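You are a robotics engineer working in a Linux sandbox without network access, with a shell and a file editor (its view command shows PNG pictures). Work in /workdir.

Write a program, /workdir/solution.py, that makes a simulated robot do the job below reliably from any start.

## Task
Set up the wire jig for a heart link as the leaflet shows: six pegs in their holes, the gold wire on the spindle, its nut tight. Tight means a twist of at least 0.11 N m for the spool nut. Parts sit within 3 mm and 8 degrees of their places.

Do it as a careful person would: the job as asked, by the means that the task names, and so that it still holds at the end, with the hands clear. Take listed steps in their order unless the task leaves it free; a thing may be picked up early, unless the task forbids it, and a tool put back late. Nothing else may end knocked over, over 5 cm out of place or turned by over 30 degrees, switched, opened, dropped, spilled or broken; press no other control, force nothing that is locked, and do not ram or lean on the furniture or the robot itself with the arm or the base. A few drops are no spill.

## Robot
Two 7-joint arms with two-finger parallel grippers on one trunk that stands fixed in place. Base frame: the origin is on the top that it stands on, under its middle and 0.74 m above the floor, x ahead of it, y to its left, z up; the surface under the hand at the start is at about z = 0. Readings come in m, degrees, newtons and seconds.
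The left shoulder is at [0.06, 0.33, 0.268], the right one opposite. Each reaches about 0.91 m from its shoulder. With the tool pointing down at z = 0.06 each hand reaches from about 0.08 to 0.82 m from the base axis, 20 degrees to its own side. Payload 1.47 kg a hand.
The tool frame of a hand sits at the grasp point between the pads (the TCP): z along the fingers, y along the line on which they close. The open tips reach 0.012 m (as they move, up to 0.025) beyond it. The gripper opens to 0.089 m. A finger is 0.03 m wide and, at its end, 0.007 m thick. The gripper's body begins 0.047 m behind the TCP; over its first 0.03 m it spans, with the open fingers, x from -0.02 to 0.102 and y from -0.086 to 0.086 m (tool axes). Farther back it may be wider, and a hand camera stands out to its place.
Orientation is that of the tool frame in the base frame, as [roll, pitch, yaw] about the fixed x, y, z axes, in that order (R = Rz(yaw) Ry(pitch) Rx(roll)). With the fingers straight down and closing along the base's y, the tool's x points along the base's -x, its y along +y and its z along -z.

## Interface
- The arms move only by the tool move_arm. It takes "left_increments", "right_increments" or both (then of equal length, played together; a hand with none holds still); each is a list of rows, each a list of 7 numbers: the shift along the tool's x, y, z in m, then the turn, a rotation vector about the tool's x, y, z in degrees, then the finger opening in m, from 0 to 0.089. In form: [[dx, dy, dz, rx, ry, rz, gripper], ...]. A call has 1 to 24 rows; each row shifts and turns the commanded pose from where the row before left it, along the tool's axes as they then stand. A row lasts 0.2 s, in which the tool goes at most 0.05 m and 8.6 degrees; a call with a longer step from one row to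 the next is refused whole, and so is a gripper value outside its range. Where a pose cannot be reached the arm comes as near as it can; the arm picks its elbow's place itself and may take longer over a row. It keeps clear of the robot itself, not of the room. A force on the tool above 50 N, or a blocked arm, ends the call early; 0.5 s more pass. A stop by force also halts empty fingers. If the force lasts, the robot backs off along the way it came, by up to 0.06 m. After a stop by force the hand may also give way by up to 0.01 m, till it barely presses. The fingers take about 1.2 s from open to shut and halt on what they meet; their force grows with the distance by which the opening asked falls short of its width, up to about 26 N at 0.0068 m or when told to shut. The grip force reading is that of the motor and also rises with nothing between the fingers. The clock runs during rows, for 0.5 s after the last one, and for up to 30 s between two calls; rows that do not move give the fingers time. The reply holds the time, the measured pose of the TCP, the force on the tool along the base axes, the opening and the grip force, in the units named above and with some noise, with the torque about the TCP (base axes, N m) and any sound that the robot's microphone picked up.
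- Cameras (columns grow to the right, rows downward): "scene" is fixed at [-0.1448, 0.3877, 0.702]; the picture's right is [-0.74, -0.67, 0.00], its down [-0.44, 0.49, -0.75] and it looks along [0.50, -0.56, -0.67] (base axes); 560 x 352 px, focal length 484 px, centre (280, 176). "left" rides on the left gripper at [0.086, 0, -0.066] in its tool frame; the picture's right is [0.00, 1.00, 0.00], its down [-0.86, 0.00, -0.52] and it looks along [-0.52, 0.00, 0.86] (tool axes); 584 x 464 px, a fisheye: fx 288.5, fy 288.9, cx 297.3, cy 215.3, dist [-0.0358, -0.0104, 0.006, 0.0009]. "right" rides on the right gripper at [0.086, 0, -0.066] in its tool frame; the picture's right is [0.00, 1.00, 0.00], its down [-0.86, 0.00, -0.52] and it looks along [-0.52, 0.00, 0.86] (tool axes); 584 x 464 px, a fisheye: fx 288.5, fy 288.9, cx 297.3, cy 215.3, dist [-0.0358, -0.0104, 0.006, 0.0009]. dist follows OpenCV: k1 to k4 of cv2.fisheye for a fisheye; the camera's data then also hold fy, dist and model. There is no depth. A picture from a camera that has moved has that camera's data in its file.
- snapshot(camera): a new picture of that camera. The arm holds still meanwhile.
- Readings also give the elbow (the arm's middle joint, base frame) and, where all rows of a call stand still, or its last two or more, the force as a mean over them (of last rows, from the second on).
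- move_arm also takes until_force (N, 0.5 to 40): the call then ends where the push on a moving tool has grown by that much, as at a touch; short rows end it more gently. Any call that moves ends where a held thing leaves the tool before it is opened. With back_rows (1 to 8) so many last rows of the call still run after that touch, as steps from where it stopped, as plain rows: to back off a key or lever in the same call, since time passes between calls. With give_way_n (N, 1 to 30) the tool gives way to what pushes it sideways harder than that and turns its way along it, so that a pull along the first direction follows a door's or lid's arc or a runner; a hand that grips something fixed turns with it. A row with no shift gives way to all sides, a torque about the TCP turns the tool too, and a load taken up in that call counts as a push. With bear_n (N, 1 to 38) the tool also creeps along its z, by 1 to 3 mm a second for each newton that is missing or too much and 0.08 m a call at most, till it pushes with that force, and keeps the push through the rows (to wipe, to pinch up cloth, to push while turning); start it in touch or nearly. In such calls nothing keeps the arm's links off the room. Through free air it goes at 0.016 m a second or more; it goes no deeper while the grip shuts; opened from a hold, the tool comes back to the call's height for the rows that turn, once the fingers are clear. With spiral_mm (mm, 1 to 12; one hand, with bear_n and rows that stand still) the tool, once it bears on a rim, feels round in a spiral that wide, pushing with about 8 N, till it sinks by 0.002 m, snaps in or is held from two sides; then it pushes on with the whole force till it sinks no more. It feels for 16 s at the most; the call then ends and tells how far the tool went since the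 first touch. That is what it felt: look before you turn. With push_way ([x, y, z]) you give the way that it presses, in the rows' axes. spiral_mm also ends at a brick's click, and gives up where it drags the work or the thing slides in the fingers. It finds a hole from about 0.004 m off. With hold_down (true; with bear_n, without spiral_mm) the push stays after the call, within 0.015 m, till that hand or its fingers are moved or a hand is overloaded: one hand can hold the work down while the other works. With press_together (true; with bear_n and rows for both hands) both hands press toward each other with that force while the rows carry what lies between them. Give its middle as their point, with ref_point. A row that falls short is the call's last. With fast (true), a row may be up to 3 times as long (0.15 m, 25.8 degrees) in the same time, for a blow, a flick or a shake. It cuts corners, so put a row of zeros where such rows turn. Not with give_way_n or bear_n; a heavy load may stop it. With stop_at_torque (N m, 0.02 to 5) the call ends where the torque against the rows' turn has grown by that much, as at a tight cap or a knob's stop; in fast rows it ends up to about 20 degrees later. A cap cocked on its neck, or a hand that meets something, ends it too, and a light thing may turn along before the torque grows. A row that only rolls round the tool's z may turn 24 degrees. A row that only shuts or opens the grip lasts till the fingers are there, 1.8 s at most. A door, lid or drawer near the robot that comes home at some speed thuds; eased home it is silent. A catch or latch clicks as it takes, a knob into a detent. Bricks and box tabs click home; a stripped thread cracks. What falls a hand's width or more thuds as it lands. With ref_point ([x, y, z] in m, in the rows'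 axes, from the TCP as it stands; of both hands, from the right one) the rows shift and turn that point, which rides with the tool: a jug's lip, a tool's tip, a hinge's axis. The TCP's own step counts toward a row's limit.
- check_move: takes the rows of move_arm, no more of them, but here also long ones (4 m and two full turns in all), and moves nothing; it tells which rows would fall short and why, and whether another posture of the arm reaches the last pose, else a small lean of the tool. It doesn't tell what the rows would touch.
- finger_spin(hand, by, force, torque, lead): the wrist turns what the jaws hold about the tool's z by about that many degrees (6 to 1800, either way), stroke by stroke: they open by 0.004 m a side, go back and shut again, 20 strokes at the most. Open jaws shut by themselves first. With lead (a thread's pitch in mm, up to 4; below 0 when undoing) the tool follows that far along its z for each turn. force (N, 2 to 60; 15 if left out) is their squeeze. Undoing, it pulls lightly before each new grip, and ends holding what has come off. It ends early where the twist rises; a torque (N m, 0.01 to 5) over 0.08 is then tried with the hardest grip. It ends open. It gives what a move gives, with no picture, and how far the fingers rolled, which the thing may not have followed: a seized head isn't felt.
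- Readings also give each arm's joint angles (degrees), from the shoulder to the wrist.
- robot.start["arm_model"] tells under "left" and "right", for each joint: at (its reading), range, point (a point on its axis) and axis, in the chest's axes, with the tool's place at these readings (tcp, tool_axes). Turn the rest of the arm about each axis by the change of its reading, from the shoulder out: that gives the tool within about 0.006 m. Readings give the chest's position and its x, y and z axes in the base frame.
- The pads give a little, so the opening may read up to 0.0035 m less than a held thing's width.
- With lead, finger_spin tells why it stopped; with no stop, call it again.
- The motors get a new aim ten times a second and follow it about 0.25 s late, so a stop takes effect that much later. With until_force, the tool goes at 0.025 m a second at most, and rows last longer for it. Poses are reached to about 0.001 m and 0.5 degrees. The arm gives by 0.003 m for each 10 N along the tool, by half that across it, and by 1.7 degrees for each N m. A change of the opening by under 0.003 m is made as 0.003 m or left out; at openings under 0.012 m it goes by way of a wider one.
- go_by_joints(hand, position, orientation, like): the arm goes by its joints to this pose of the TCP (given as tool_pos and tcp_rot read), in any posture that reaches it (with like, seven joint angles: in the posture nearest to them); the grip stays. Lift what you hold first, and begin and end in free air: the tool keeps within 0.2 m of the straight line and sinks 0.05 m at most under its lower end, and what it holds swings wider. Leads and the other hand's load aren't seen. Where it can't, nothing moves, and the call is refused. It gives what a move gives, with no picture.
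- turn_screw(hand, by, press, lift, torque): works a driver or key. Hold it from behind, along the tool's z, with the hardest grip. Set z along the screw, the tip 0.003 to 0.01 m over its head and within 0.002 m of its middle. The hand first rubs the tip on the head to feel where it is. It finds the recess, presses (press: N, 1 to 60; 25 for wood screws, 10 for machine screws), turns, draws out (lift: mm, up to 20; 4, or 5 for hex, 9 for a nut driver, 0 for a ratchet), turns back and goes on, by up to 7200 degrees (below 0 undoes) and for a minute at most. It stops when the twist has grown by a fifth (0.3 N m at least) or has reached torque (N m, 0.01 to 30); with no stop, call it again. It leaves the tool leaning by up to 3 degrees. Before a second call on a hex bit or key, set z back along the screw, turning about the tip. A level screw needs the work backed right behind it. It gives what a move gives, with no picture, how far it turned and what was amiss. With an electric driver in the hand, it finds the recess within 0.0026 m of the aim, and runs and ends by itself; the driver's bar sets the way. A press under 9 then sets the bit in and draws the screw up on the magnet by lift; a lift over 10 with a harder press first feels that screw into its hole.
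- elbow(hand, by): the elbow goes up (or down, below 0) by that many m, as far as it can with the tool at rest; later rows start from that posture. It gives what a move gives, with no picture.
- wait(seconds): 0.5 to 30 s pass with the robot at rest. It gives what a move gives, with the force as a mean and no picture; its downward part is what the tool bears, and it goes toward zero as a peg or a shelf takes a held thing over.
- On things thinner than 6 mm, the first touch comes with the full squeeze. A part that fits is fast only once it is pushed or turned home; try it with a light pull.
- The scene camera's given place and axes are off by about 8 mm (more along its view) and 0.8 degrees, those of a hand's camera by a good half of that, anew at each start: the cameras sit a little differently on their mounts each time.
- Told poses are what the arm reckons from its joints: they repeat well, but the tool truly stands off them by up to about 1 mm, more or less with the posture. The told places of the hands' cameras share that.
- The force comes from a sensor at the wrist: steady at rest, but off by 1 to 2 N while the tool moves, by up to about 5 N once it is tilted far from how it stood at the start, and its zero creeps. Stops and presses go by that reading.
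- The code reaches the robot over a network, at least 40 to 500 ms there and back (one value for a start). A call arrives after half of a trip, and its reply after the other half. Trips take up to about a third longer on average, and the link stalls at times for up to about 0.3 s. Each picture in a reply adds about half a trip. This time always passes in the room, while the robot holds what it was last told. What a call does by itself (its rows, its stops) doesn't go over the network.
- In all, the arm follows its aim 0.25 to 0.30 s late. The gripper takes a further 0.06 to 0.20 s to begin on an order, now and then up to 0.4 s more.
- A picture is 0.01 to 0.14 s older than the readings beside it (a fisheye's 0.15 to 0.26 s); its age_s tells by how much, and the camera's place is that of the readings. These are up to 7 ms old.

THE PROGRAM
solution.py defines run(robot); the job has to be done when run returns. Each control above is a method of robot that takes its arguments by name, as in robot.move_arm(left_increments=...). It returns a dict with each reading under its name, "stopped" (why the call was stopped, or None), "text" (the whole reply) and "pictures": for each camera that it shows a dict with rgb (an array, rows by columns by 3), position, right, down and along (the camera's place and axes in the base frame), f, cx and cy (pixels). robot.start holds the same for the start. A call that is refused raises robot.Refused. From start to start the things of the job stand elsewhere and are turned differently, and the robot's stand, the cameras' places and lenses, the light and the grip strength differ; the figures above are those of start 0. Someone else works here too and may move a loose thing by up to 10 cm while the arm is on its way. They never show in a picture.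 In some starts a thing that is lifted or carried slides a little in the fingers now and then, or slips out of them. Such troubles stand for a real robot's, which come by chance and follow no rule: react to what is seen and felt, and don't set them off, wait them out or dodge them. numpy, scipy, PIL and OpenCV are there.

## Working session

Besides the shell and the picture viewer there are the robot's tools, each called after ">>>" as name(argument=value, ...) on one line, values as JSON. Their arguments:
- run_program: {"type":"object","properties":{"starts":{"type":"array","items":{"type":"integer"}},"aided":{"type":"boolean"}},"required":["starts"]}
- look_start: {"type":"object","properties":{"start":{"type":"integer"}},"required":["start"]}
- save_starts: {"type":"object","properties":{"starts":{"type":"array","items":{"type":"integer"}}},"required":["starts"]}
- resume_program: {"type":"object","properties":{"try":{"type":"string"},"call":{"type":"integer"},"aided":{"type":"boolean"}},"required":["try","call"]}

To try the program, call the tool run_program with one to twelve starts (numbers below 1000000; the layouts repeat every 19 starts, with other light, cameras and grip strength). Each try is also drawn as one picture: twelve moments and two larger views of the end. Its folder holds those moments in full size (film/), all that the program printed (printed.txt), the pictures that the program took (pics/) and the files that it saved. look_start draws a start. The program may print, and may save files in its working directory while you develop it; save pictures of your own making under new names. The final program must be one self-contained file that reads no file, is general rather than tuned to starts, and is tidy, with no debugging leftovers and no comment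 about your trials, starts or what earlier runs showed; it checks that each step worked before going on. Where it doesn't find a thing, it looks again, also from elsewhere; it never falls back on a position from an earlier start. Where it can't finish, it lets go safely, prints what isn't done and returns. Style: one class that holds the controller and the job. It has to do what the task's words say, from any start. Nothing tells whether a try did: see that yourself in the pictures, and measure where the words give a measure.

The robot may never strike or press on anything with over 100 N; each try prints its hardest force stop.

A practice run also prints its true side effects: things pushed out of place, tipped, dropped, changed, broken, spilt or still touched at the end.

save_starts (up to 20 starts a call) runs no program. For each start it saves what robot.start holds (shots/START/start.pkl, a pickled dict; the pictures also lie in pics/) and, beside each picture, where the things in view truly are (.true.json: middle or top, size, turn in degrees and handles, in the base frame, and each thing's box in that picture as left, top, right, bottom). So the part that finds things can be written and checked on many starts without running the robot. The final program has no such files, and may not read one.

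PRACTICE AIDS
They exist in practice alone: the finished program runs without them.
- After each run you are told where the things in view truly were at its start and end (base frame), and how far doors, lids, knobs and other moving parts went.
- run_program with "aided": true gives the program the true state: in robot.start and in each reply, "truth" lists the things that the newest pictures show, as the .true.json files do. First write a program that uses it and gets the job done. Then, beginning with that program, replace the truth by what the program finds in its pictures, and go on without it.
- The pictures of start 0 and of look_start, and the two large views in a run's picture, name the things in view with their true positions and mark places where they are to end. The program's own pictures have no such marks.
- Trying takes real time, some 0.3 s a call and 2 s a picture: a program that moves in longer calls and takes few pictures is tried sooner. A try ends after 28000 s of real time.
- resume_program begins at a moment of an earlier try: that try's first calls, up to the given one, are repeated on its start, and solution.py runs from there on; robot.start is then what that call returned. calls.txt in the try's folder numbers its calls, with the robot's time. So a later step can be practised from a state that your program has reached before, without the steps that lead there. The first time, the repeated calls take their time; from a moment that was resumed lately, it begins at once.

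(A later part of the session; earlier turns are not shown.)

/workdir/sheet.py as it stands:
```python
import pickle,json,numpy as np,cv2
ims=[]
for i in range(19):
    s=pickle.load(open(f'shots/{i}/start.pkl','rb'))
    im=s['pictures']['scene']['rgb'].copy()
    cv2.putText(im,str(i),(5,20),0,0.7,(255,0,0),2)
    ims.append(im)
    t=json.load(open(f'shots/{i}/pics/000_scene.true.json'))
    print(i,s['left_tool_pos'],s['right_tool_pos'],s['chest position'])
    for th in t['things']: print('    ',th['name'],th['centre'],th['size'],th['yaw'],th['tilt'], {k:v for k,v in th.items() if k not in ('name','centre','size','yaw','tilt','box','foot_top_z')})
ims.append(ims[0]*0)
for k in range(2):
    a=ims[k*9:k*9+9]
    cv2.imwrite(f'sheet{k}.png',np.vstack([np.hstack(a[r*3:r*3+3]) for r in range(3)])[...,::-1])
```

```bash
cd /workdir; cat src/p1.py
```

```text
# ---------------------------------------------------------------- the parts

def flanks(eye, centre, axis, radius):
    """Directions across the axis, toward the eye and sideways, and the angle at which the sight grazes the wall."""
    sight = eye - centre
    radial = sight - dot(sight, axis) * axis + 1e-9
    toward = unit(radial)
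    return toward, np.cross(axis, toward), np.arccos(np.minimum(radius / dot(radial, toward), 1))


def hidden(eye, points, part):
    """Which of the points the part hides from the eye."""
    result, inset = np.zeros(len(points), bool), part.kind.bevel + 1e-4
    start, sight = points - part.centre, eye - points
    height, climb = start @ part.axis, sight @ part.axis + 1e-9
    start, sight = start - height[:, None] * part.axis, sight - climb[:, None] * part.axis
    nearest = -(start * sight).sum(1) / ((sight * sight).sum(1) + 1e-12)
    for radius, low, high in part.kind.cylinders:
        crossings = np.array([low + inset - height, high - inset - height]) / climb
        enter, leave = np.clip(np.sort(crossings, axis=0), 0, 1)
        miss = np.linalg.norm(start + np.clip(nearest, enter, leave)[:, None] * sight, axis=1)
        result |= (leave > enter) & (miss < radius - inset)
    return result


def outline(view, part, others):
    """Points on the edges of the part that the view shows, with the directions of these edges."""
    points, ways = [], []
    kind, centre, axis = part
    facing = np.sign((view["eye"] - centre) @ axis) * kind.half
    for radius, low, high in kind.cylinders + tuple((ring, facing, facing) for ring in kind.rings):
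        toward, across, graze = flanks(view["eye"], centre, axis, radius)
        angles = np.linspace(0, 2 * np.pi, int(min(radius * 3000 + 4, 48)), endpoint=False)[:, None]
        bevel = kind.bevel * (high > low)
        for height in sorted({low + bevel, high - bevel}):
            points.append(centre + height * axis
                          + (radius - bevel) * (np.cos(angles) * toward + np.sin(angles) * across))
            ways.append(np.cos(angles) * across - np.sin(angles) * toward)
        heights = np.arange(low + 0.001, high - 0.0005, 0.002)[:, None]
        for angle in (graze, -graze):
            points.append(centre + heights * axis + radius * (np.cos(angle) * toward + np.sin(angle) * across))
            ways.append(np.tile(axis, (len(heights), 1)))
    points, ways = np.vstack(points), np.vstack(ways)
    shown = in_sight(view, points) > 0.9
    for thing in (part, *others):
        if apart(thing.centre, centre) < 0.09:
            shown &= ~hidden(view["eye"], points, thing)
    return points[shown], ways[shown]


def edges(view, points, ways, reach):
    """Across each outline point: the normal in the picture, the distance to the edge found, and its clearness."""
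    pixels = project(view, points)
    tangent = unit(project(view, points + 1e-4 * ways) - pixels)
    normal = tangent[:, ::-1] * (-1, 1)
    steps = np.arange(-reach - 1.5, reach + 1.6, 0.5)
    profile = sum(sample(view["colour"], (pixels + k * tangent)[:, None] + steps[:, None] * normal[:, None])
                  for k in (-1, 0, 1)) / 3
    slope = apart(profile[:, 4:], profile[:, :-4])
    steps, rows = steps[2:-2], np.arange(len(points))
    best = np.argmax((slope * np.exp(-(steps / reach) ** 2))[:, 1:-1], axis=1) + 1
    before, peak, after = (slope[rows, best + k] for k in (-1, 0, 1))
    offset = steps[best] + 0.5 * np.clip((before - after) / (2 * np.minimum(before - 2 * peak + after, -1e-6)), -2, 2)
    return normal, offset, np.clip((peak - 2) / (3 + 0.1 * profile.mean((1, 2))), 0, 1)


def fitted(views, part, others, spread, frame=np.eye(3), reaches=(6, 5, 4, 3, 2, 2)):
    """The part moved onto the edges in the views; spread is its freedom along (mm) and about the axes of frame."""
    total, prior = np.zeros(6), np.diag(np.r_[np.divide(spread[:3], 1000), np.radians(spread[3:])] ** -2.0)
    for reach in reaches:
        stiffness, pull = prior.copy(), -prior @ total
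        for view in views:
            points, ways = outline(view, part, others)
            if len(points) < 8:
                continue
            normal, offset, clear = edges(view, points, ways, reach)
            moves = [np.broadcast_to(axis, points.shape) for axis in frame.T]
            moves += [np.cross(axis, points - part.centre) for axis in frame.T]
            slopes = dot(project(view, points + 1e-4 * np.array(moves)) - project(view, points), normal)[..., 0] * 1e4
            weighted = slopes * clear / (1 + (offset / (0.35 * reach)) ** 2)
            stiffness += weighted @ slopes.T
            pull += weighted @ offset
        step = np.linalg.solve(stiffness, pull)
        total += step
        part = Part(part.kind, part.centre + frame @ step[:3], Rotation.from_rotvec(frame @ step[3:]).apply(part.axis))
    return part


def hits(views, part, others):
    """For each point of the part's outline, how well it lies on an edge: 0 to 1."""
    found = [np.zeros(1)]
    for view in views:
        points, ways = outline(view, part, others)
        if len(points) >= 8:
            _, offset, clear = edges(view, points, ways, 2)
            found.append(clear * np.exp(-(offset / 1.3) ** 2))
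    return np.concatenate(found)


def evidence(views, part, others):
    return (hits(views, part, others) - 0.4).sum()


def silhouettes(view, cylinder, centres, axes, grown):
    """Sixteen pixels round this cylinder of each of many parts, with the cylinder grown or shrunk by a margin."""
    centres, axes = centres[:, None], axes[:, None]
    radius, low, high = np.add(cylinder, (grown, -grown, grown))
    toward, across, graze = flanks(view["eye"], centres, axes, radius)
    arc, side = np.linspace(-0.8, 0.8, 5)[:, None], np.array([[-0.5], [0.0], [0.5]])
    angles = np.concatenate([graze * arc, np.pi + (np.pi - graze) * arc, graze + 0 * side, -graze + 0 * side], axis=1)
    heights = (high + low) / 2 + (high - low) / 2 * np.r_[[[-1]] * 5, [[1]] * 5, side, side]
    heights = heights * np.where(dot(view["eye"] - centres, axes) > 0, 1, -1)
    return project(view, centres + heights * axes + radius * (np.cos(angles) * toward + np.sin(angles) * across))


def likeness(views, kind, centres, axes, margin):
    """How well parts at these poses stand out in the colours of their kind: 0 to 1."""
    total, weight = np.zeros((2, len(kind.colours), len(centres))) + [[[0]], [[0.02]]]
    for view, (k, colour) in itertools.product(views, enumerate(kind.colours)):
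        inner, outer = (silhouettes(view, kind.cylinders[k], centres, axes, sign * margin) for sign in (-1, 1))
        nearness = in_sight(view, centres) * (0.25 / apart(centres, view["eye"])) ** 4 / 16
        shown = sample(view["open"], inner) * sample(view["open"], outer) * nearness[:, None]
        a, b = sample(view["colour"], inner), sample(view["colour"], outer)
        contrast = np.clip(apart(a, b) / (4 + 0.15 * (a + b).mean(-1)), 0, 1)
        a, b = sample(view[colour], inner), sample(view[colour], outer)
        total[k] += (shown * (0.4 * contrast + 0.2 * a + 0.4 * np.maximum(a - b, 0))).sum(1)
        weight[k] += shown.sum(1)
    return (total / weight).max(0)


def credit(views, part, others):
    """Outline and colour together: 0 to 2."""
    return hits(views, part, others).mean() + likeness(views, part.kind, part.centre[None], part.axis[None], 0.002)[0]


def resting_height(kind, axis, level):
    """The height of a part's middle over a surface; in a rack or the plate an upright peg has its pin in a hole."""
    standing = max(radius * np.hypot(axis[0], axis[1]) - min(low * axis[2], high * axis[2])
                   for radius, low, high in kind.cylinders)
    return level + np.where((axis[2] > 0.999) & (level > RACK - 0.002), kind.half, standing)


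def seeds(views, kind, ground, points, count):
    """Rough poses over these points where something of the kind's colour and size stands out most."""
    places, axes, found = [], [], []
    levels = height_at(ground, points)
    coloured = np.max([consensus(views, colour, points + UP * (levels + share * (2 * kind.half + kind.pin))[..., None])
                       for colour in kind.colours for share in (0.2, 0.8)], axis=0) > 0.3
    near = cv2.dilate(coloured.astype(np.uint8), np.ones((5, 5))) * (height_at(views[0]["floor"], points) < 0.04) > 0
    points, levels = points[near], levels[near]
    for axis in (UP, -UP, *turn(UP, 0)[:2], *turn(UP, 45)[:2]):
        centres = points + UP * resting_height(kind, axis, levels)[:, None]
        face = int(kind is SPOOL and not axis[2])
        middles = centres + axis * np.mean(kind.cylinders[face][1:])
        centres = centres[np.maximum(*(consensus(views, kind.colours[face], middles + (0, y * kind.radius, 0))
                                       for y in (0, 0.7))) > 0.35]
        places.append(centres)
        axes.append(np.tile(axis, (len(centres), 1)))
    places, axes = np.vstack(places), np.vstack(axes)
    merit = likeness(views, kind, places, axes, min(0.6 * kind.radius, 0.004))
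    while len(found) < count and merit.max(initial=0) > 0.35:
        found.append(Part(kind, places[merit.argmax()], axes[merit.argmax()]))
        merit[apart(places[:, :2], found[-1].centre[:2]) < kind.radius + kind.half + 0.002] = 0
    return found


def settled(views, part, others, levels):
    """The part fitted onto one of the levels; where it is nearly upright or level, it is made exactly so."""
    tilt = angle_between(part.axis * np.sign(part.axis[2]), UP)
    if 7 < tilt < 82:
        return fitted(views, part, others, (10, 10, 0.6, 10, 10, 10), reaches=(4, 3, 2, 2))
    axis = unit(part.axis * ((0, 0, 1) if tilt < 45 else (1, 1, 0)))
    height = min(resting_height(part.kind, axis, levels), key=lambda z: abs(z - part.centre[2]))
    centre = np.r_[part.centre[:2], height if abs(height - part.centre[2]) < 0.004 else part.centre[2]]
    return fitted(views, Part(part.kind, centre, axis), others, (10, 10, 0.1, 0.001, 0.001, 10),
                  reaches=(6, 5, 4, 3, 2, 2)[2 * (part.kind.radius < 0.01):])


def oddness(part, ground, levels):
    """How unlikely a part is to rest so: afloat, on a narrow end, or leaning with nothing to lean on."""
    kind, centre, axis = part
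    span, tilt = np.linspace(-1, 1, 7) * (kind.radius + kind.half), angle_between(axis, UP)
    propped = height_at(ground, centre + lattice(span, span, 0.0)).max() > underside(part) + 0.005
    if tilt < 1 or abs(tilt - 90) < 1:
        cost = tilt / 30 + 10 * (kind is SLIM and tilt < 1 and centre[2] < RACK + kind.half - 0.001)
    elif tilt > 179:
        cost = 5 + 10 * max(kind.half / kind.radius - 1, 0)
    else:
        cost = 4 if kind is LARGE and 40 < tilt < 56 else 9 if propped else 25
    return cost + 1500 * max(abs(centre[2] - resting_height(kind, axis, levels)).min() - 0.0015, 0)


def loose_evidence(views, part, others):
    """The evidence for a pose when each view is allowed its own small error."""
    return sum(evidence([view], fitted([view], part, others, (0.2, 0.2, 0.01, 0.01, 0.01, 0.01), reaches=(2,)), others)
               for view in views)


def posed(views, guess, ground, others, trust=0):
    """The pose near the guess that explains the views best: upright, on its head, lying or leaning."""
    kind, seed, _ = guess
    leaning = [turn(UP, yaw) @ turn([0, 1, 0], tilt) @ UP for tilt, step in ((20, 60), (45, 30), (68, 24))
               for yaw in range(0, 360, step)]
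    attitudes = [UP, -UP] + [turn(UP, yaw)[0] for yaw in range(0, 180, 15)] + leaning
    span = np.linspace(-1, 1, 5) * (kind.radius + 0.006)
    levels = np.unique(height_at(ground, seed + lattice(span, span, 0.0)).round(3))[:3]
    axes = np.repeat(attitudes, len(levels), axis=0)
    heights = np.concatenate([resting_height(kind, axis, levels) for axis in attitudes])
    sight = seed - views[0]["eye"]
    centres = seed + (heights[:, None] - seed[2]) / sight[2] * sight
    steps = lattice((-1, 0, 1), (-1, 0, 1), 0.0).reshape(-1, 3)
    for size in max(kind.radius, 0.008) * np.array([0.45, 0.35, 0.22, 0.12]):
        trials = centres[:, None] + size * steps
        merit = likeness(views, kind, trials.reshape(-1, 3), np.repeat(axes, len(steps), axis=0),
                         min(size, 0.6 * kind.radius)).reshape(len(axes), -1)
        centres = trials[np.arange(len(axes)), merit.argmax(1)]
    ranked = np.argsort(-merit.max(1))
    options = [Part(kind, centres[k], axes[k]) for k in np.flatnonzero(abs(axes[:, 2]) == 1)]
    options += [Part(kind, centres[k], sign * axes[k]) for k in ranked[axes[ranked, 2] == 0][:2] for sign in (1, -1)]
    options += [fitted(views, Part(kind, centres[k], sign * axes[k]), others, (10, 10, 1, 12, 12, 12))
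                for k in ranked[:3] for sign in (1, -1)]

    def judged(rough, bonus=0):
        part = settled(views, rough, others, levels)
        colour = 25 * len(views) * likeness(views, kind, part.centre[None], part.axis[None], 0.0015)[0]
        return colour + loose_evidence(views, part, others) - oddness(part, ground, levels) + bonus, part

    scored = [judged(guess, trust), *map(judged, options)]
    _, lying = max(scored, key=lambda entry: entry[0] - 20 * (abs(entry[1].axis[2]) > 0.01))
    if kind.pin and abs(lying.axis[2]) < 0.01:
        scored += [judged(Part(kind, lying.centre + shift * kind.half * lying.axis, sign * lying.axis))
                   for shift in (-0.8, -0.4, 0.4, 0.8) for sign in (1, -1)]
    _, best = max(scored, key=first)
    return best._replace(axis=-best.axis) if kind is SPOOL and best.axis[2] < 0 else best


def overlap(a, b):
    """Whether two parts would take up the same room."""
    def enters(one, other):
        margin, offset = 0.6 * min(one.kind.radius, one.kind.half), one.centre - other.centre
        return (abs(offset @ other.axis) < other.kind.half + margin
                and np.linalg.norm(np.cross(offset, other.axis)) < other.kind.radius + margin)
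    return enters(a, b) or enters(b, a)


def search(views, kind, ground, points, others, count):
    """Candidates for a part of this kind over these points, each with its credit, the most certain first.

    Credit is taken off for standing beyond the board, where the leaflet's pictures and the robot look like parts,
    and for touching a part of the same colour, whose rim may be all that is seen.
    """
    found, kept = [], []
    for seed in seeds(views, kind, ground, points, count):
        showing = [view for view in views if in_sight(view, seed.centre[None])[0] > 0]
        nearest = sorted(showing, key=lambda view: apart(view["eye"], seed.centre))[:3]
        if nearest:
            part = posed(nearest, seed, ground, others)
            level = height_at(nearest[0]["floor"], part.centre[None])[0]
            astray = abs(level - np.array([MAT, RACK, PLATE])).min() > 1e-5
            touching = any(other.kind is not kind and set(other.kind.colours) & set(kind.colours) and
                           apart(other.centre[:2], part.centre[:2]) < other.kind.radius + kind.radius + 0.002
                           for other in others)
            found.append((credit(nearest, part, others) - 0.3 * astray - 0.3 * touching, part))
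    for value, part in sorted(found, key=lambda entry: -entry[0]):
        if not any(overlap(part, other) for other in (*others, *(other for _, other in kept))):
            kept.append((value, part))
    return kept


def followed(view, part):
    """A held part fitted to the view. That tells depth poorly, so the part is held to the likeliest ways of sliding."""
    closing = view["tool_axes"][:, 1]
    frame = np.column_stack([np.cross(closing, part.axis), closing, part.axis])
    trials = [((across, 0, 0), 0, (2, 0.5, 0.05, 0.3, 0.3, 0.3), 0) for across in (0, -0.003, 0.003)]
    trials += [((0, 0, along), 0, (0.05, 0.5, 2, 0.3, 0.3, 0.3), 1) for along in (-0.002, -0.005, -0.008)]
    trials += [((0, 0, along), tilt, (3, 0.5, 3, 0.3, 10, 0.3), 14) for along in (0, -0.005) for tilt in (0, -15, 15)]
    options = []
    for shift, tilt, spread, cost in trials:
        start = Part(part.kind, part.centre + frame @ shift, turn(closing, tilt) @ part.axis)
        option = fitted([view], start, [], spread, frame, (4, 3, 2, 2))
        across, _, along = (option.centre - part.centre) @ frame * 1000
        cost += np.clip(3 * (abs(across) - 1), 0, 6) + np.clip(3 * along, 0, 6) + 0.5 * max(-along - 2, 0)
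        options.append((evidence([view], option, []) - cost, option))
    return max(options, key=first)[1]
```

```bash
cd /workdir; sed -n 1,290p src/p2.py
```

```text
# ---------------------------------------------------------------- the controller and the job

class JigSetter:
    """Drives both arms and does the job. A setback is raised as a RuntimeError and answered by a fresh survey."""

    def __init__(self, robot):
        self.robot, self.reading = robot, robot.start
        self.opening = dict.fromkeys(SIDE, OPEN)
        self.mat_tint = dict.fromkeys(SIDE, MAT_TINT)
        self.mount, self.held, self.parked = {}, {}, set()
        self.jig, self.furniture = None, np.zeros(MAP_SHAPE, np.float32)
        self.loose, self.done = [], []
        self.doubted, self.failed, self.spots = [], [], []
        self.threaded, self.tight = None, False

    # ---- moving

    def pose(self, hand):
        axes = Rotation.from_euler("xyz", self.reading[hand + "_tcp_rot"], degrees=True).as_matrix()
        return np.array(self.reading[hand + "_tool_pos"]), axes

    def wound(self, hand):
        return winding(hand, *self.pose(hand), 180 + SIDE[hand] * self.reading[hand + "_joint angles"][6])

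    def gap(self, hand):
        return self.reading[hand + "_finger_gap"]

    def play(self, hand, rows, **options):
        self.parked.discard(hand)
        self.reading = self.robot.move_arm(**{hand + "_increments": rows}, **options)

    def grip(self, hand, opening):
        self.opening[hand] = opening
        self.play(hand, [[0] * 6 + [opening]])

    def rows_to(self, hand, position, axes, pace=0.045):
        return rows_through(way(hand, self.pose(hand), self.wound(hand), (position, axes), pace), self.opening[hand])

    def go(self, hand, position, axes, pace=0.045, until_force=None):
        """Goes straight to a pose and tells whether the touch that was asked for came first."""
        for _ in range(8):
            rows = self.rows_to(hand, position, axes, pace)
            self.play(hand, rows[:24], **({"until_force": until_force} if until_force else {}))
            if self.reading["stopped"] or len(rows) <= 24:
                break
        stopped = self.reading["stopped"] or ""
        if until_force and stopped and "left the tool" not in stopped:
            return True
        if stopped or apart(self.pose(hand)[0], position) > 0.006:
            raise RuntimeError(f"the {hand} arm fell short: {stopped or 'out of reach'}")
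        return False

    def line_up(self, hand, position, axes):
        for _ in range(3):
            self.go(hand, position, axes, 0.01)
            if apart(self.pose(hand)[0][:2], position[:2]) < 0.0004:
                break

    def draw_back(self, hand, shift, pace=0.02):
        position, axes = self.pose(hand)
        self.go(hand, position + shift, axes, pace)

    def travel(self, hand, position, axes):
        """Goes to a pose, or to above it, at the least safe height. The wrist turns well away from the arm's base."""
        start, start_axes = self.pose(hand)
        stations = [(start, start_axes), (outward(hand, start, 0.29), start_axes),
                    (outward(hand, position, 0.29), axes), (position, axes)]
        if apart(start, position) < 0.08 and np.trace(start_axes.T @ axes) > 2.9:
            del stations[1:3]
        ground = self.ground(self.others() if self.jig is not None else ())
        ground = widened(np.where(ground > 0.3, 0, ground).clip(0.055), 10)
        poses = [pose for a, b in zip(stations, stations[1:])
                 for pose in way(hand, a, winding(hand, *a, self.wound(hand)), b, 0.015)]
        height = 0.012 + 0.026 * (hand in self.held) - min(
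            clearance(ground, place * (1, 1, 0), place_axes, self.gap(hand)) for place, place_axes in poses)
        for place, place_axes in stations:
            place = risen(hand, place, height)
            if apart(place, self.pose(hand)[0]) > 0.002 or np.trace(place_axes.T @ self.pose(hand)[1]) < 2.999:
                self.go(hand, place, place_axes)

    def reaches(self, hand, position, axes):
        self.park(OTHER[hand])
        above = outward(hand, position, 0.29) + 0.1 * UP, axes
        poses = way(hand, self.pose(hand), self.wound(hand), above)[:-1:6] + [above]
        poses += [(place, axes) for place in (risen(hand, position, 0.13), position - 0.04 * axes[:, 2], position,
                                              risen(hand, position, position[2] + 0.018))]
        verdict = self.robot.check_move(**{hand + "_increments": rows_through(poses, self.opening[hand])})
        return "fall short" not in verdict["text"]

    def park(self, hand):
        """Takes the arm aside and into its usual posture, also where a joint at its stop bars the straight way."""
        if hand in self.parked:
            return
        position, axes = np.array([0.33, 0.44 * SIDE[hand], 0.25]), pointing_down(90 * SIDE[hand], 15)
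        try:
            if self.jig is not None:
                self.travel(hand, position, axes)
        except RuntimeError:
            here, here_axes = self.pose(hand)
            self.play(hand, self.rows_to(hand, risen(hand, here, 0.24), here_axes))
        orientation = Rotation.from_matrix(axes).as_euler("xyz", degrees=True)
        self.reading = self.robot.go_by_joints(hand=hand, position=position.tolist(), orientation=orientation.tolist(),
                                               like=PARKED_JOINTS)
        self.parked.add(hand)

    # ---- looking

    def look(self, hand):
        self.reading = self.robot.wait(seconds=0.5)
        picture = self.robot.snapshot(camera=hand)["pictures"][hand]
        view = prepared(picture, *self.pose(hand), self.gap(hand), self.mount.get(hand, MOUNT), self.mat_tint[hand])
        self.mat_tint[hand] = view["mat_tint"]
        return view if self.jig is None else dict(view, floor=self.floor())

    def look_from(self, hand, position, axes):
        self.park(OTHER[hand])
        self.travel(hand, np.array(position), axes)
        return self.look(hand)

    def look_down_on(self, hand, place):
        axes = pointing_down(90 * SIDE[hand], 15)
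        return self.look_from(hand, outward(hand, np.r_[(place - axes @ MOUNT[:3])[:2], 0.14], 0.27), axes)

    def sweep(self, hand, x, ys, yaw):
        self.grip(hand, OPEN)
        for y in ys:
            yield self.look_from(hand, (x, SIDE[hand] * y, 0.19), pointing_down(SIDE[hand] * yaw, 15))

    def find_jig(self, views):
        for view in views:
            pose = spot_jig(view)
            if pose is not None:
                self.jig = pose
                return view
        raise RuntimeError("the jig isn't seen")

    def calibrate(self, hand):
        """Finds the camera's place on its hand from pictures of the jig, taken all round."""
        self.find_jig(self.sweep(hand, 0.33, (0.08, 0.18, 0.0, 0.3, -0.08), 90))
        views = [self.look_from(hand, np.r_[self.jig[:2], height], pointing_down(SIDE[hand] * yaw, lean))
                 for yaw, lean, height in ((90, 0, 0.17), (0, 25, 0.13), (0, 0, 0.13), (180, 0, 0.13), (180, 20, 0.13))]
        mount = calibrated(views, MOUNT)
        if mount is None:
            raise RuntimeError(f"the {hand} camera's pictures of the jig don't agree")
        self.mount[hand] = mount

    def seated(self, step):
        return Part(step.kind, placed(self.jig, step.place), UP)

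    def fixed(self):
        """The spindle and the parts that are in their places."""
        return [Part(ROD, placed(self.jig, (0, SPINDLE, ROD.half)), UP), *map(self.seated, self.done)]

    def others(self, part=None):
        return self.fixed() + [other for other in self.loose if other is not part]

    def floor(self):
        floor = self.furniture.copy()
        if self.jig is not None:
            build_up(floor, placed(self.jig, PLATE_CORNERS), PLATE)
        return floor

    def ground(self, parts):
        ground = self.floor()
        for rim in itertools.chain(*map(rims, parts)):
            build_up(ground, rim, rim[:, 2].max())
        return ground

    def shown(self, views, step, rise=0.0):
        """The step's part as the views show it in its place, or so much above it; None where they don't."""
        expected = Part(step.kind, self.seated(step).centre + rise * UP, UP)
        others = [self.seated(other) for other in self.done if other is not step]
        part = fitted(views, expected, others, (1, 1, 1, 2, 2, 2), reaches=(4, 3, 2, 2))
        return part if apart(part.centre, expected.centre) < 0.0025 and credit(views, part, others) > 1.12 else None

    def inspect(self):
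        """Finds the jig anew and notes which steps it shows as done."""
        hand = "left" if self.jig[1] > 0.04 else "right"
        self.find_jig(self.sweep(hand, 0.33, (0.08, 0.18, 0.0, 0.3, -0.08), 90))
        views = [self.look_from(hand, placed(self.jig, (0, y, 0.1)), pointing_down(yaw, lean))
                 for y, yaw, lean in ((-0.07, 270 if hand == "right" else 180, 0), (-0.03, 180, 0), (-0.03, 0, 0))]
        self.find_jig(views)
        nuts = [self.shown(views, STEPS[-1], rise) for rise in (0, 0.003, 0.006, 0.009)]
        self.threaded, self.tight = next(filter(None, nuts), None), self.tight and bool(nuts[0])
        self.done = [step for step in STEPS[:-1] if self.shown(views, step)] + [STEPS[-1]] * self.tight
        return views

    def survey(self):
        """Maps the board and finds the parts that are still to be fitted, from more and more places if need be."""
        views, pending = self.inspect(), [step.kind for step in STEPS if step not in self.done]
        if self.threaded and not self.tight:
            pending.pop()
        for stations, extra, least, ahead in SWEEPS if pending else ():
            views += [view for hand in SIDE for view in self.sweep(hand, *stations)]
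            self.furniture, foot = furniture(views, self.jig)
            floor, ground, self.loose, sure = self.floor(), self.ground(self.fixed()[1:]), [], []
            views = [dict(view, floor=floor) for view in views]
            points = lattice(np.arange(0.06, foot + 0.05, 0.003), np.arange(-0.6, 0.6, 0.003), 0.0)
            for kind in filter(pending.count, (SPOOL, NUT, LARGE, MEDIUM, SLIM)):
                found = search(views, kind, ground, points, self.others(), pending.count(kind) + extra)
                found = [(value - 0.25 * self.doubt(part), part) for value, part in found if value > least]
                found = sorted(found, key=first, reverse=True)[:pending.count(kind)]
                self.loose += [part for _, part in found]
                sure += [kind for value, _ in found if value > least]
            if all(sure.count(kind) >= pending[:ahead].count(kind) for kind in pending):
                break

    def doubt(self, part):
        return sum(other.kind is part.kind and overlap(part, other) for other in self.doubted)

    def rank(self, part):
        """Parts that lie on the jig are taken first, then upright ones; those in doubt come last."""
        on_jig = height_at(self.floor(), part.centre[None])[0] > RACK + 0.001
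        return 3 * self.doubt(part) - 4 * on_jig - part.axis[2]

    # ---- planning

    def seating(self, hand, held, step, grounds):
        """The cost and the tool axes of the best way to set the held part in: with room, and the holes in sight."""
        options = []
        for yaw in range(0, 360, 15):
            position, axes = tool_for(held, self.seated(step).centre, UP, pointing_down(yaw + self.jig[3]))
            cost = strain(hand, position, axes) + 15 * apart((position + axes @ MOUNT[:3])[:2], self.jig[:2])
            options.append((cost + crowding(grounds, position, axes, 2 * step.kind.radius + 0.006), axes))
        return min(options, key=first)

    def options(self, part, ways):
        """These ways to grip the part as grasps of either hand, with the costs that are quickly told."""
        openings = [(0.016, 0, 0), (0.009, 0, 1), (0.005, 0, 3)]
        if abs(part.axis[2]) < 0.1:
            openings += [(0.012, 0.0035, 3.5), (0.012, -0.0035, 3.5)]
        for (cost, purpose, tip, axes, width), hand in itertools.product(ways, SIDE):
            position = tip - tip_reach(width) * axes[:, 2]
            cost += strain(hand, position, axes) + 5 * max(-SIDE[hand] * position[1], 0)
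            cost += abs(winding(hand, position, axes) - self.wound(hand)) / 200 + 0.5 * (hand in self.parked)
            tries = sum(other.hand == hand and apart(other.position, position) < 0.01
                        and np.trace(other.axes.T @ axes) > 2.9 for other in self.failed)
            cost += 6 * tries if tries < 2 else np.inf
            for spare, aside, penalty in openings:
                gap = max(width, 2 * part.kind.radius * (purpose == "pass")) + spare
                yield cost + penalty, Grasp(purpose, hand, position + aside * axes[:, 1], axes, width, gap)

    def plan(self, part, step):
        """The best grasp of the part that has room and is in reach; a makeshift one only where there is no other."""
        grounds, seatings, reached = margins(self.ground(self.others(part))), {}, {}
        for ways in (grips, makeshift_grips):
            least, best = np.inf, None
            for cost, grasp in sorted(self.options(part, ways(part)), key=first):
                if cost >= least:
                    break
                purpose, hand, position, axes, width, gap = grasp
                for back in (0, 0.02):
                    if cost < least:
                        gaps = gap, width, width / 2, SHUT
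                        cost += crowding(grounds, position - back * axes[:, 2], axes, *gaps) / (1 + 100 * back)
                if cost < least and purpose == "seat":
                    held = in_tool(part, position, axes)
                    key = hand, *held.centre.round(3), *held.axis.round(1)
                    if key not in seatings:
                        seatings[key] = self.seating(hand, held, step, grounds)[0]
                    cost += seatings[key]
                if cost < least - 0.1:
                    key = hand, *axes.ravel().round(2), *(position[:2] // 0.005)
                    if key not in reached:
                        reached[key] = self.reaches(hand, position, axes)
                    if reached[key]:
                        least, best = cost, grasp
            if best:
                return best
        raise RuntimeError(f"the {part.kind.name} can't be reached")

    # ---- handling

    def close_on(self, hand, part, width=None):
        """Shuts the fingers on the part and checks that they hold something, of this width if one is given."""
        self.grip(hand, SHUT)
        self.reading = self.robot.wait(seconds=0.5)
        if self.gap(hand) < 0.0015 or width and not -0.0035 < self.gap(hand) - width < 0.002:
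            self.grip(hand, min(max(self.gap(hand), 2 * part.kind.radius) + 0.008, OPEN))
            raise RuntimeError(f"the fingers didn't close on the {part.kind.name}")
        self.held[hand] = in_tool(part, *self.pose(hand))

    def release(self, hand, spare):
        self.grip(hand, min(max(self.gap(hand), 2 * self.held.pop(hand).kind.radius) + spare, OPEN))

    def in_hand(self, hand, view):
        """Notes how the view shows the held part to sit in the fingers."""
        part = followed(view, carried(self.held[hand], *self.pose(hand)))
```

```bash
cd /workdir; sed -n 290,560p src/p2.py
```

```text
        part = followed(view, carried(self.held[hand], *self.pose(hand)))
        if self.gap(hand) < 0.0015 or credit([view], part, []) < 0.6:
            raise RuntimeError(f"the {part.kind.name} isn't seen in the fingers")
        self.held[hand] = in_tool(part, *self.pose(hand))

    def close_look(self, part, step):
        """Looks at the part from above and from where it is to be taken. Returns the views, its pose and the grasp."""
        others, ground = self.others(part), self.ground(self.fixed()[1:])
        views, grasp = [self.look_down_on("left" if part.centre[1] > 0 else "right", part.centre)], None
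        for _ in range(5):
            self.loose = [other for other in self.loose if other is not part]
            part = posed(views, part, ground, others, 4 if grasp else 10)
            if credit(views, part, others) < (0.9 if grasp else 0.6):
                raise RuntimeError(f"the {part.kind.name} isn't where it was seen")
            self.loose.append(part)
            earlier, grasp = grasp, self.plan(part, step)
            if earlier and grasp.hand == earlier.hand and np.trace(earlier.axes.T @ grasp.axes) > 2.9:
                return views, part, grasp
            self.grip(grasp.hand, min(grasp.gap, OPEN))
            views.append(self.look_from(grasp.hand, grasp.position - 0.04 * grasp.axes[:, 2], grasp.axes))
        raise RuntimeError(f"the views of the {part.kind.name} don't agree")

    def reach_in(self, grasp):
        _, hand, position, axes, _, gap = grasp
        self.grip(hand, min(gap, OPEN))
        self.line_up(hand, position - 0.04 * axes[:, 2], axes)
        if self.go(hand, position, axes, 0.003, until_force=4):
            self.draw_back(hand, -0.001 * axes[:, 2])
        if apart(self.pose(hand)[0], position) > 0.0035:
            raise RuntimeError("the fingers met something on their way in")

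    def pick_up(self, part, step):
        """Takes the part and lifts it. Returns the grasp. Where that fails, the part and the grasp stay on record."""
        self.doubted.append(part)
        views, part, grasp = self.close_look(part, step)
        hand, closing = grasp.hand, grasp.axes[:, 1]
        self.failed.append(grasp)
        self.reach_in(grasp)
        views.append(self.look(hand))
        near = fitted(views, part, self.others(part), (2, 2, 0.1, 0.1, 0.1, 2), reaches=(4, 3, 2, 2))
        aside = (near.centre - part.centre + grasp.position - self.pose(hand)[0]) @ closing
        if abs(aside) > 0.0008:
            self.draw_back(hand, aside * closing)
        self.close_on(hand, near, None if grasp.purpose == "move" else grasp.width)
        del self.loose[-1], self.doubted[-1], self.failed[-1]
        position, axes = self.pose(hand)
        self.go(hand, risen(hand, position, position[2] + 0.018), axes, 0.004)
        return grasp

    def resting_place(self, hand):
        """The tool pose that sets the held part down with room to take it anew; failing that, just below."""
        held, ground = self.held[hand], self.ground(self.others())
        room = cv2.distanceTransform((abs(ground - MAT) < 0.001).astype(np.uint8), cv2.DIST_L2, 3) / 1000
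        spots = lattice(np.arange(0.2, 0.46, 0.015), np.arange(-0.48, 0.48, 0.015), MAT).reshape(-1, 3)
        costs = 6 * apart(spots, self.pose(hand)[0]) - 150 * np.minimum(height_at(room, spots), 0.065)
        costs += sum(60 * np.maximum(0.26 - apart(spots[:, :2], middle[:2]), 0) for middle in SHOULDER.values())
        costs += sum(1.5 * (apart(spots[:, :2], used[:2]) < 0.04) for used in self.spots)
        options, grounds, lean = [], margins(ground), laying(held)[1]
        for k, yaw in itertools.product(np.argsort(costs)[:300:5], range(0, 360, 30)):
            axes = pointing_down(yaw, lean)
            part = carried(held, np.zeros(3), axes)
            height = max(-underside(part), 0.001 - (gripper_skin(round(self.gap(hand), 3)) @ axes[2]).min())
            position = spots[k] - part.centre * (1, 1, 0) + height * UP
            anew = (spots[k] + 0.027 * UP, pointing_down(yaw))
            if abs(part.axis[2]) < 0.7:
                anew = (anew[0] - 0.018 * part.axis * (1, 1, 0), pointing_down(heading(part.axis)))
            cost = costs[k] + strain(hand, position, axes) + strain(hand, *anew)
            options.append((cost + abs(winding(hand, position, axes) - self.wound(hand)) / 200, (position, axes), anew))
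        gap = min(max(self.gap(hand), 2 * held.kind.radius) + 0.02, OPEN)
        for cost, (position, axes), anew in sorted(options, key=first):
            if cost < np.inf and crowding(grounds, position + 0.002 * UP, axes, gap) < 1:
                if crowding(grounds, *anew, gap) < 1 and self.reaches(hand, position, axes):
                    return position, axes
        position, axes = self.pose(hand)
        return np.r_[outward(hand, position, 0.25)[:2], 0.03], axes

    def put_down(self, hand):
        position, axes = self.resting_place(hand)
        self.travel(hand, position, axes)
        if not self.go(hand, position + 0.004 * UP, axes, 0.01, until_force=3):
            self.go(hand, position, axes, 0.001, until_force=2)
        self.loose.append(carried(self.held[hand], *self.pose(hand)))
        self.spots.append(position)
        self.release(hand, 0.012)
        self.draw_back(hand, -0.04 * axes[:, 2], 0.01)

    def hand_over(self, giver):
        """Holds out the part's head for the other hand, which takes it from there. Returns that hand."""
        taker, side, kind = OTHER[giver], SIDE[giver], self.held[giver].kind
        across = abs(self.held[giver].axis[0]) > 0.7
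        toward, axes = np.array([0.0, -side, 0.0]), pointing_down(-90 * side, 90)
        offer = pointing_down(270 * side) if across else pointing_down(90 * side, 90)
        self.travel(giver, *tool_for(self.held[giver], HAND_OVER, toward, offer))
        self.grip(taker, 2 * kind.radius + 0.016)
        self.travel(taker, HAND_OVER + 0.15 * toward, axes)
        views = []
        for distance, drop in ((0.09, 0.05), (0.06, 0.0)):
            self.go(taker, HAND_OVER + distance * toward - drop * UP, axes)
            views.append(self.look(taker))
        start = carried(self.held[giver], *self.pose(giver))
        options = [(fitted(views, start._replace(centre=start.centre + shift), [], (3, 3, 3, free, free, free)), cost)
                   for shift in np.vstack([np.zeros(3), 0.004 * np.eye(3), -0.004 * np.eye(3)])
                   for free, cost in ((0.1, 0), (8, 15))]
        part, _ = max(options, key=lambda option: loose_evidence(views, option[0], []) - option[1])
        if self.gap(giver) < 0.0015 or credit(views, part, []) < 0.6:
            raise RuntimeError(f"the {kind.name} isn't seen in the fingers")
        position, giver_axes = self.pose(giver)
        covered = ((position + gripper_skin(0.004) @ giver_axes.T - part.centre) @ part.axis)[:400].max()
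        depth = min(kind.depth, kind.half - covered - 0.002)
        head = Part(kind, (0, 0, tip_reach(2 * kind.radius) - depth + kind.half), -UP)
        position, axes = tool_for(head, part.centre, part.axis, axes)
        self.line_up(taker, position - 0.025 * axes[:, 2], axes)
        self.go(taker, position, axes, 0.002, until_force=4)
        self.close_on(taker, part, 2 * kind.radius)
        self.release(giver, 0.012)
        self.draw_back(giver, -0.06 * giver_axes[:, 2])
        self.draw_back(taker, 0.08 * toward)
        self.park(giver)
        self.park(taker)
        return taker

    def fetch(self, step):
        """Gets a part for the step into a hand with its head toward the wrist. Returns that hand."""
        for _ in range(5):
            parts = [part for part in self.loose if part.kind is step.kind]
            if not parts:
                raise RuntimeError(f"no {step.kind.name} is seen")
            grasp = self.pick_up(min(parts, key=self.rank), step)
            if grasp.purpose != "move":
                return self.hand_over(grasp.hand) if grasp.purpose == "pass" else grasp.hand
            self.put_down(grasp.hand)
        raise RuntimeError(f"the {step.kind.name} won't lie so that it can be taken")

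    def over_place(self, hand, step, height, axes):
        """The tool pose that holds the part upright with its foot so high above where it starts to go on."""
        foot = np.r_[step.place[:2], step.entry - PLATE + height]
        centre = placed(self.jig, foot) + (step.kind.half + step.kind.pin) * UP
        return tool_for(self.held[hand], centre, UP, axes)

    def sunk(self, hand, step):
        return step.entry + self.jig[2] - PLATE - underside(carried(self.held[hand], *self.pose(hand)))

    def bring(self, hand, step):
        """Carries the held part to just above its place, wherever the jig now stands. Returns the tool's axes."""
        for _ in range(3):
            cost, axes = self.seating(hand, self.held[hand], step, margins(self.ground(self.others())))
            if cost == np.inf:
                raise RuntimeError(f"there is no room to set the {step.kind.name} in")
            self.park(OTHER[hand])
            self.travel(hand, *self.over_place(hand, step, 0.02, axes))
            (position, _), expected = self.pose(hand), self.jig
            self.in_hand(hand, self.find_jig(self.look_from(hand, position + rise * UP, axes) for rise in (0, 0.06)))
            if apart(self.jig[:3], expected[:3]) < 0.005:
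                break
        self.travel(hand, *self.over_place(hand, step, 0.02, axes))
        self.go(hand, *self.over_place(hand, step, 0.006, axes), 0.004, until_force=4)
        return axes

    def seat(self, hand, step):
        """Sets the held part on. A touch on the rim tells how it sits in the fingers, and so mends the next aim."""
        axes, home = self.bring(hand, step), max(0.65 * step.push, step.push - 0.006)
        for attempt in range(5):
            view = self.look(hand)
            pose, count = fit_jig(view, self.jig)
            if count < 6 or apart(pose[:3], self.jig[:3]) > 0.004:
                raise RuntimeError("the jig isn't where it was seen")
            self.jig = pose
            self.in_hand(hand, view)
            self.line_up(hand, *self.over_place(hand, step, 0.003, axes))
            if not self.go(hand, *self.over_place(hand, step, -0.003, axes), 0.0008, until_force=4):
                self.go(hand, *self.over_place(hand, step, -step.push - 0.003, axes), 0.0015, until_force=4)
            sunk = self.sunk(hand, step)
            if sunk < min(home, 0.0065):
                held, sight = self.held[hand], self.held[hand].centre - self.mount[hand][:3]
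                self.held[hand] = held._replace(centre=held.centre + sight * sunk / (axes[2] @ sight))
            if sunk < home and (attempt % 2 or sunk > 0.0065):
                self.play(hand, [[0] * 6 + [SHUT]] * 2, bear_n=8, spiral_mm=3, push_way=(-axes[2]).tolist())
            if self.sunk(hand, step) >= home:
                return
            self.draw_back(hand, (0.005 + max(self.sunk(hand, step), 0)) * UP, 0.004)
        raise RuntimeError(f"the {step.kind.name} doesn't go on")

    def tighten(self, hand, lead):
        """Runs the nut between the fingers down until it is tight."""
        self.held.pop(hand, None)
        for _ in range(4):
            self.reading = self.robot.finger_spin(hand=hand, by=900, force=15, torque=NUT_TORQUE, lead=lead)
            self.tight = "rose to the torque" in (self.reading["stopped"] or "")
            if self.tight:
                break
        self.grip(hand, 2 * NUT.radius + 0.012)

    def do(self, step):
        if step.kind is NUT and self.threaded:
            grasp = self.plan(self.threaded, step)
            hand, rise = grasp.hand, self.threaded.centre[2] - self.seated(step).centre[2]
            self.park(OTHER[hand])
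            self.travel(hand, grasp.position, grasp.axes)
            self.reach_in(grasp)
            self.tighten(hand, NUT_LEAD if rise > 0.002 else 0.1)
        else:
            hand = self.fetch(step)
            self.seat(hand, step)
            if step.kind is NUT:
                self.tighten(hand, NUT_LEAD)
            else:
                self.release(hand, 0.006)
        self.draw_back(hand, 0.035 * UP, 0.006)
        if step.kind is NUT and not self.tight:
            raise RuntimeError("the nut doesn't get tight")
        if not self.shown([self.look(hand)], step):
            raise RuntimeError(f"the {step.kind.name} isn't seen in its place")
        self.done.append(step)

    def clear_hands(self):
        """Sets down what is still held and parks both arms."""
        self.reading = self.robot.wait(seconds=1)
        for hand in sorted(SIDE, key=lambda hand: hand in self.held):
            self.park(hand)
            if hand in self.held and self.gap(hand) > 0.0015:
                self.put_down(hand)
                self.park(hand)
            self.held.pop(hand, None)

    def go_on(self):
        """Takes stock and does the steps that are left, in their order."""
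        self.clear_hands()
        for hand in SIDE:
            if hand not in self.mount:
                self.calibrate(hand)
        self.survey()
        for step in STEPS:
            if step not in self.done:
                self.do(step)
        self.inspect()

    def attempt(self, action):
        try:
            action()
        except (RuntimeError, self.robot.Refused) as setback:
            print(f"Setback: {setback}.")
            return False
        return True

    def work(self):
        furthest, fruitless = 0, 0
        while len(self.done) < len(STEPS) and fruitless < 8:
            self.attempt(self.go_on)
            fruitless = 0 if len(self.done) > furthest else fruitless + 1
            furthest = max(furthest, len(self.done))
        for _ in range(3):
            if self.attempt(self.clear_hands):
                break
        missing = [step.kind.name for step in STEPS if step not in self.done]
        print("Not done: " + ", ".join(missing) + "." if missing else "The jig is set up and its nut is tight.")


def run(robot):
    JigSetter(robot).work()
```

```bash
cd /workdir; ls runs | tail -14; cat lg.sh lq.sh dev/t_plan.py dev/sheet.py dev/ed.py; ls dev; nproc; free -g
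```

```text
024_start67
024_start69
025_start76
025_start80
025_start81
025_start83
025_start84
025_start87
025_start89
025_start90
025_start91
025_start92
025_start93
025_start94
#!/bin/bash
# lg.sh run [from-time] [to-time]
awk -v a=${2:-0} -v b=${3:-99999} '{ if (match($0,/^\[[0-9]+s/)) t=substr($0,2,RLENGTH-2)+0; if (t>=a && t<=b) print }' /workdir/runs/$1/log.txt | grep -v 'shows . False.*cr 0\.[0-8]' | sed -e 's/stopped in row/row/; s/the force on the tool changed.*/touch/; s/ cpu [0-9.]*$//; s/  */ /g; s/\[ /[/g; s/ \]/]/g' | cut -c1-170
#!/bin/bash
./lg.sh $@ | grep -v "^ .* t0 err.*tt0$" | sed -e 's/the held thing left the tool.*/LEFT/; s/ (left hand)//; s/ (right hand)//; s/ peg//; s/spool nut/nut/' | cut -c1-130
from t_sur import *
exec(open('/workdir/src/p2.py').read())
# t_plan.py run view : height map with the gripper's footprint
r,n=sys.argv[1],int(sys.argv[2]); vs=load(r); idx=[s for s in surveys(vs) if s[-1]<n][-1]; V=[ready(vs[i]) for i in idx]; v=vs[n]
class R: start={}
j=JigSetter(R); j.jig=v['jig']; j.furniture,foot=furniture(V,j.jig); j.done=[STEPS[k] for k in v['done']]; j.loose=[des(p) for p in v['loose']]
j.reaches=lambda *a:True; j.wound=lambda h:180
part=j.loose[-1]; print([(p.kind.name,(p.centre*1e3).round()) for p in j.loose])
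g=j.plan(part,[s for s in STEPS if s not in j.done][0]); print(g.purpose,g.hand,g.gap,(part.centre-g.position)@g.axes)
G=j.ground(j.others(part)); im=cv2.applyColorMap(np.clip(G*3000,0,255).astype(np.uint8),cv2.COLORMAP_JET)
P=g.position+gripper_skin(round(g.gap,3))@g.axes.T
for q in cells(P[P[:,2]<.04]): im[int(q[1]),int(q[0])]=255
save('/workdir/a.png',im[::-1,::-1][100:])
Gs=margins(G)
for c,g in sorted(j.options(part,grips(part)),key=first)[:8]:
    P=g.position+np.vstack([gripper_skin(round(x,3)) for x in (g.gap,g.width)])@g.axes.T; d=P[:,2]-height_at(Gs[0],P); k=d.argmin()
    print('%.1f'%c,g.purpose,g.hand,g.gap,'rho %.0f'%winding(g.hand,g.position,g.axes),g.position*1e3,crowding(Gs,g.position,g.axes,g.gap,g.width),P[k]*1e3,d[k]*1e3)
from dv import *
# sheet.py half run:idx[,idx]:where ...   where = x,y,z (mm) or 'h' (between the fingers)
half=int(sys.argv[1]); ims=[]
for a in sys.argv[2:]:
    run,idx,w=a.split(':'); vs=load(run)
    for i in map(int,idx.split(',')):
        v=vs[i]; P=v['tool']+v['tool_axes'][:,2]*.025 if w=='h' else [float(x)/1e3 for x in w.split(',')]
        im=crop(v,P,half,160/half,1.2); cv2.putText(im,f'{run[9:]}:{i}',(5,20),0,.6,(255,255,0),2); ims.append(im)
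save('/workdir/a.png',grid(ims,min(len(ims),5)))
def sub(path, pairs):
    s=open('/workdir/'+path).read()
    for a,b in pairs:
        assert s.count(a)==1,(path,a,s.count(a))
        s=s.replace(a,b)
    open('/workdir/'+path,'w').write(s)
bench.pkl
col.py
collect.py
dv.py
ed.py
exp.py
foot.py
kin.py
mkbench.py
moves.py
o1.txt
o2.txt
sheet.py
show.py
t1.py
t2.py
t_bench.py
t_cal.py
t_cal2.py
t_fol.py
t_geo.py
t_leaf.py
t_leafs.py
t_near.py
t_plan.py
t_rack.py
t_slide.py
t_sur.py
t_tune.py
2
               total        used        free      shared  buff/cache   available
Mem:               3           0           1           0           1           3
Swap:              0           0           0
```

```bash
cd /workdir; for s in 76 87 84; do echo == $s; grep -v shows runs/025_start$s/log.txt | tail -22 | cut -c1-190; done
```

```text
== 76
      spool [ 331.2 -279.2   28.7] t0 err[ 0.2 -0.2 -0.3] tt0
      spool nut [ 152.9 -335.8   16.4] t0 err[ 0.9  0.2 -0.6] tt0
      large peg [464.2 -87.2  12.1] t109 err[ 2.2 -0.8  0.7] tt98
      medium peg [364.1 158.8  30. ] t0 err[ 0.1 -0.2 -0. ] tt0
      medium peg [357.2 104.   30. ] t0 err[ 0.2 -0.  -0. ] tt0
      slim peg [320.1 115.   35. ] t0 err[ 0.1 -0.  -0. ] tt0
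      slim peg [240.1 170.3  35. ] t0 err[ 0.1  0.3 -0. ] tt0
[588s v70] STEP 1 large peg
[622s v71]   plan large peg [463.  -86.8  12.1] t102 err[ 1.2 -0.2  0.1] tt98 NONE 0
[622s v71] SETBACK the large peg can't be reached do/do/fetch/pick_up/close_look/plan/plan
[855s v95] survey 24 views cpu 213 done [0] jig [285.3 -98.   36.7  -0.1] 
      spool [ 331.1 -279.4   28.6] t0 err[ 0.1 -0.4 -0.4] tt0
      spool nut [ 152.8 -335.9   16.4] t0 err[ 0.8  0.1 -0.6] tt0
      large peg [462.6 -86.4  12.6] t101 err[0.9 0.2 0.6] tt98
      medium peg [356.9 103.5  30. ] t0 err[-0.1 -0.5 -0. ] tt0
      medium peg [363.8 159.   30. ] t0 err[-0.2 -0.  -0. ] tt0
      slim peg [320.1 114.7  35. ] t0 err[ 0.1 -0.3 -0. ] tt0
      slim peg [240.1 170.   35. ] t0 err[0.1 0.  0. ] tt0
[855s v95] STEP 1 large peg
[905s v96]   plan large peg [461.6 -85.9  17. ] t90 err[-0.1  0.7  4. ] tt98 -> move left rho 48 lean 0 gap 43   cpu 10.7
[915s v97]   plan large peg [462.6 -86.5  11.5] t99 err[ 0.8 -0.  -0.7] tt98 NONE 0
[915s v97] SETBACK the large peg can't be reached do/do/fetch/pick_up/close_look/plan/plan
== 87
[330s v43] survey 10 views cpu 45 done [0] jig [335.2 -48.4  36.9  -0.3] 
      spool [ 283.4 -238.    28.6] t0 err[-0.6 -0.  -0.4] tt0
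      spool nut [ 221.4 -289.2   16.5] t0 err[ 0.4  0.8 -0.5] tt0
      large peg [513.5 -64.1  11. ] t90 err[ 2.4 -2.1  0. ] tt90
      medium peg [374.8 300.7  30. ] t0 err[-0.2  0.7 -0. ] tt0
      medium peg [322.3 242.4  30. ] t0 err[ 0.3  0.4 -0. ] tt0
      slim peg [370.2 166.1  35. ] t0 err[ 0.2  1.1 -0. ] tt0
      slim peg [290. 220.  35.] t0 err[-0.  0.  0.] tt0
[330s v43] STEP 1 large peg
[365s v44]   plan large peg [511.6 -63.   11. ] t90 err[ 0.4 -1.   0. ] tt90 NONE 0
[365s v44] SETBACK the large peg can't be reached do/do/fetch/pick_up/close_look/plan/plan
[514s v60] survey 16 views cpu 105 done [0] jig [335.5 -48.3  36.6  -0.3] 
      spool [ 283.3 -238.    28.6] t0 err[-0.7  0.  -0.4] tt0
      spool nut [ 221.9 -289.6   16.4] t0 err[ 0.9  0.4 -0.6] tt0
      large peg [513.7 -64.2  11. ] t90 err[ 2.6 -2.2  0. ] tt90
      medium peg [374.7 300.7  30. ] t0 err[-0.3  0.7  0. ] tt0
      medium peg [321.8 241.8  30. ] t0 err[-0.2 -0.2 -0. ] tt0
      slim peg [369.8 165.7  35. ] t0 err[-0.2  0.7 -0. ] tt0
      slim peg [290.  219.8  35. ] t0 err[-0.  -0.2 -0. ] tt0
[514s v60] STEP 1 large peg
[548s v61]   plan large peg [511.9 -63.1  11. ] t90 err[ 0.7 -1.1  0. ] tt90 NONE 0
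[548s v61] SETBACK the large peg can't be reached do/do/fetch/pick_up/close_look/plan/plan
== 84
[728s v75] survey 10 views cpu 40 done [0] jig [284.7 -98.   36.8   0.3] 
      spool [ 401.3 -210.3   28.5] t0 err[ 0.3  0.7 -0.5] tt0
      spool nut [ 193.5 -320.9   16.5] t0 err[ 0.5 -0.9 -0.5] tt0
      large peg [ 365.4 -224.7   20. ] t90 err[ 0.5  0.  -0. ] tt90
      medium peg [304.6 252.5  30. ] t0 err[ 1.6 -0.5  0. ] tt0
      medium peg [398.7 207.9  30. ] t0 err[-0.3  0.9  0. ] tt0
      slim peg [240.4 168.8  35. ] t0 err[ 0.4 -1.2  0. ] tt0
      slim peg [321.5 114.6  35. ] t0 err[ 1.5 -0.4  0. ] tt0
[728s v75] STEP 1 large peg
[761s v76]   plan large peg [ 364.4 -224.9   20. ] t90 err[-0.6 -0.2  0. ] tt90 NONE 0
[761s v76] SETBACK the large peg can't be reached do/do/fetch/pick_up/close_look/plan/plan
[1013s v100] survey 24 views cpu 198 done [0] jig [284.7 -97.9  36.9   0.3] 
      spool [ 401.7 -210.5   28.5] t0 err[ 0.7  0.5 -0.5] tt0
      spool nut [ 193.2 -321.1   16.5] t0 err[ 0.2 -1.1 -0.5] tt0
      large peg [ 365.4 -224.5   20. ] t90 err[10.3 -1.3 -0. ] tt90
      medium peg [400.6 207.9  30. ] t0 err[1.6 0.9 0. ] tt0
      medium peg [304.5 252.9  30. ] t0 err[ 1.5 -0.1 -0. ] tt0
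      slim peg [321.2 115.6  35. ] t0 err[ 1.2  0.6 -0. ] tt0
      slim peg [240.5 169.3  35. ] t0 err[ 0.5 -0.7 -0. ] tt0
[1013s v100] STEP 1 large peg
[1049s v101]   plan large peg [ 364.5 -224.9   20. ] t90 err[-0.5 -0.2  0. ] tt90 NONE 0
[1049s v101] SETBACK the large peg can't be reached do/do/fetch/pick_up/close_look/plan/plan
```

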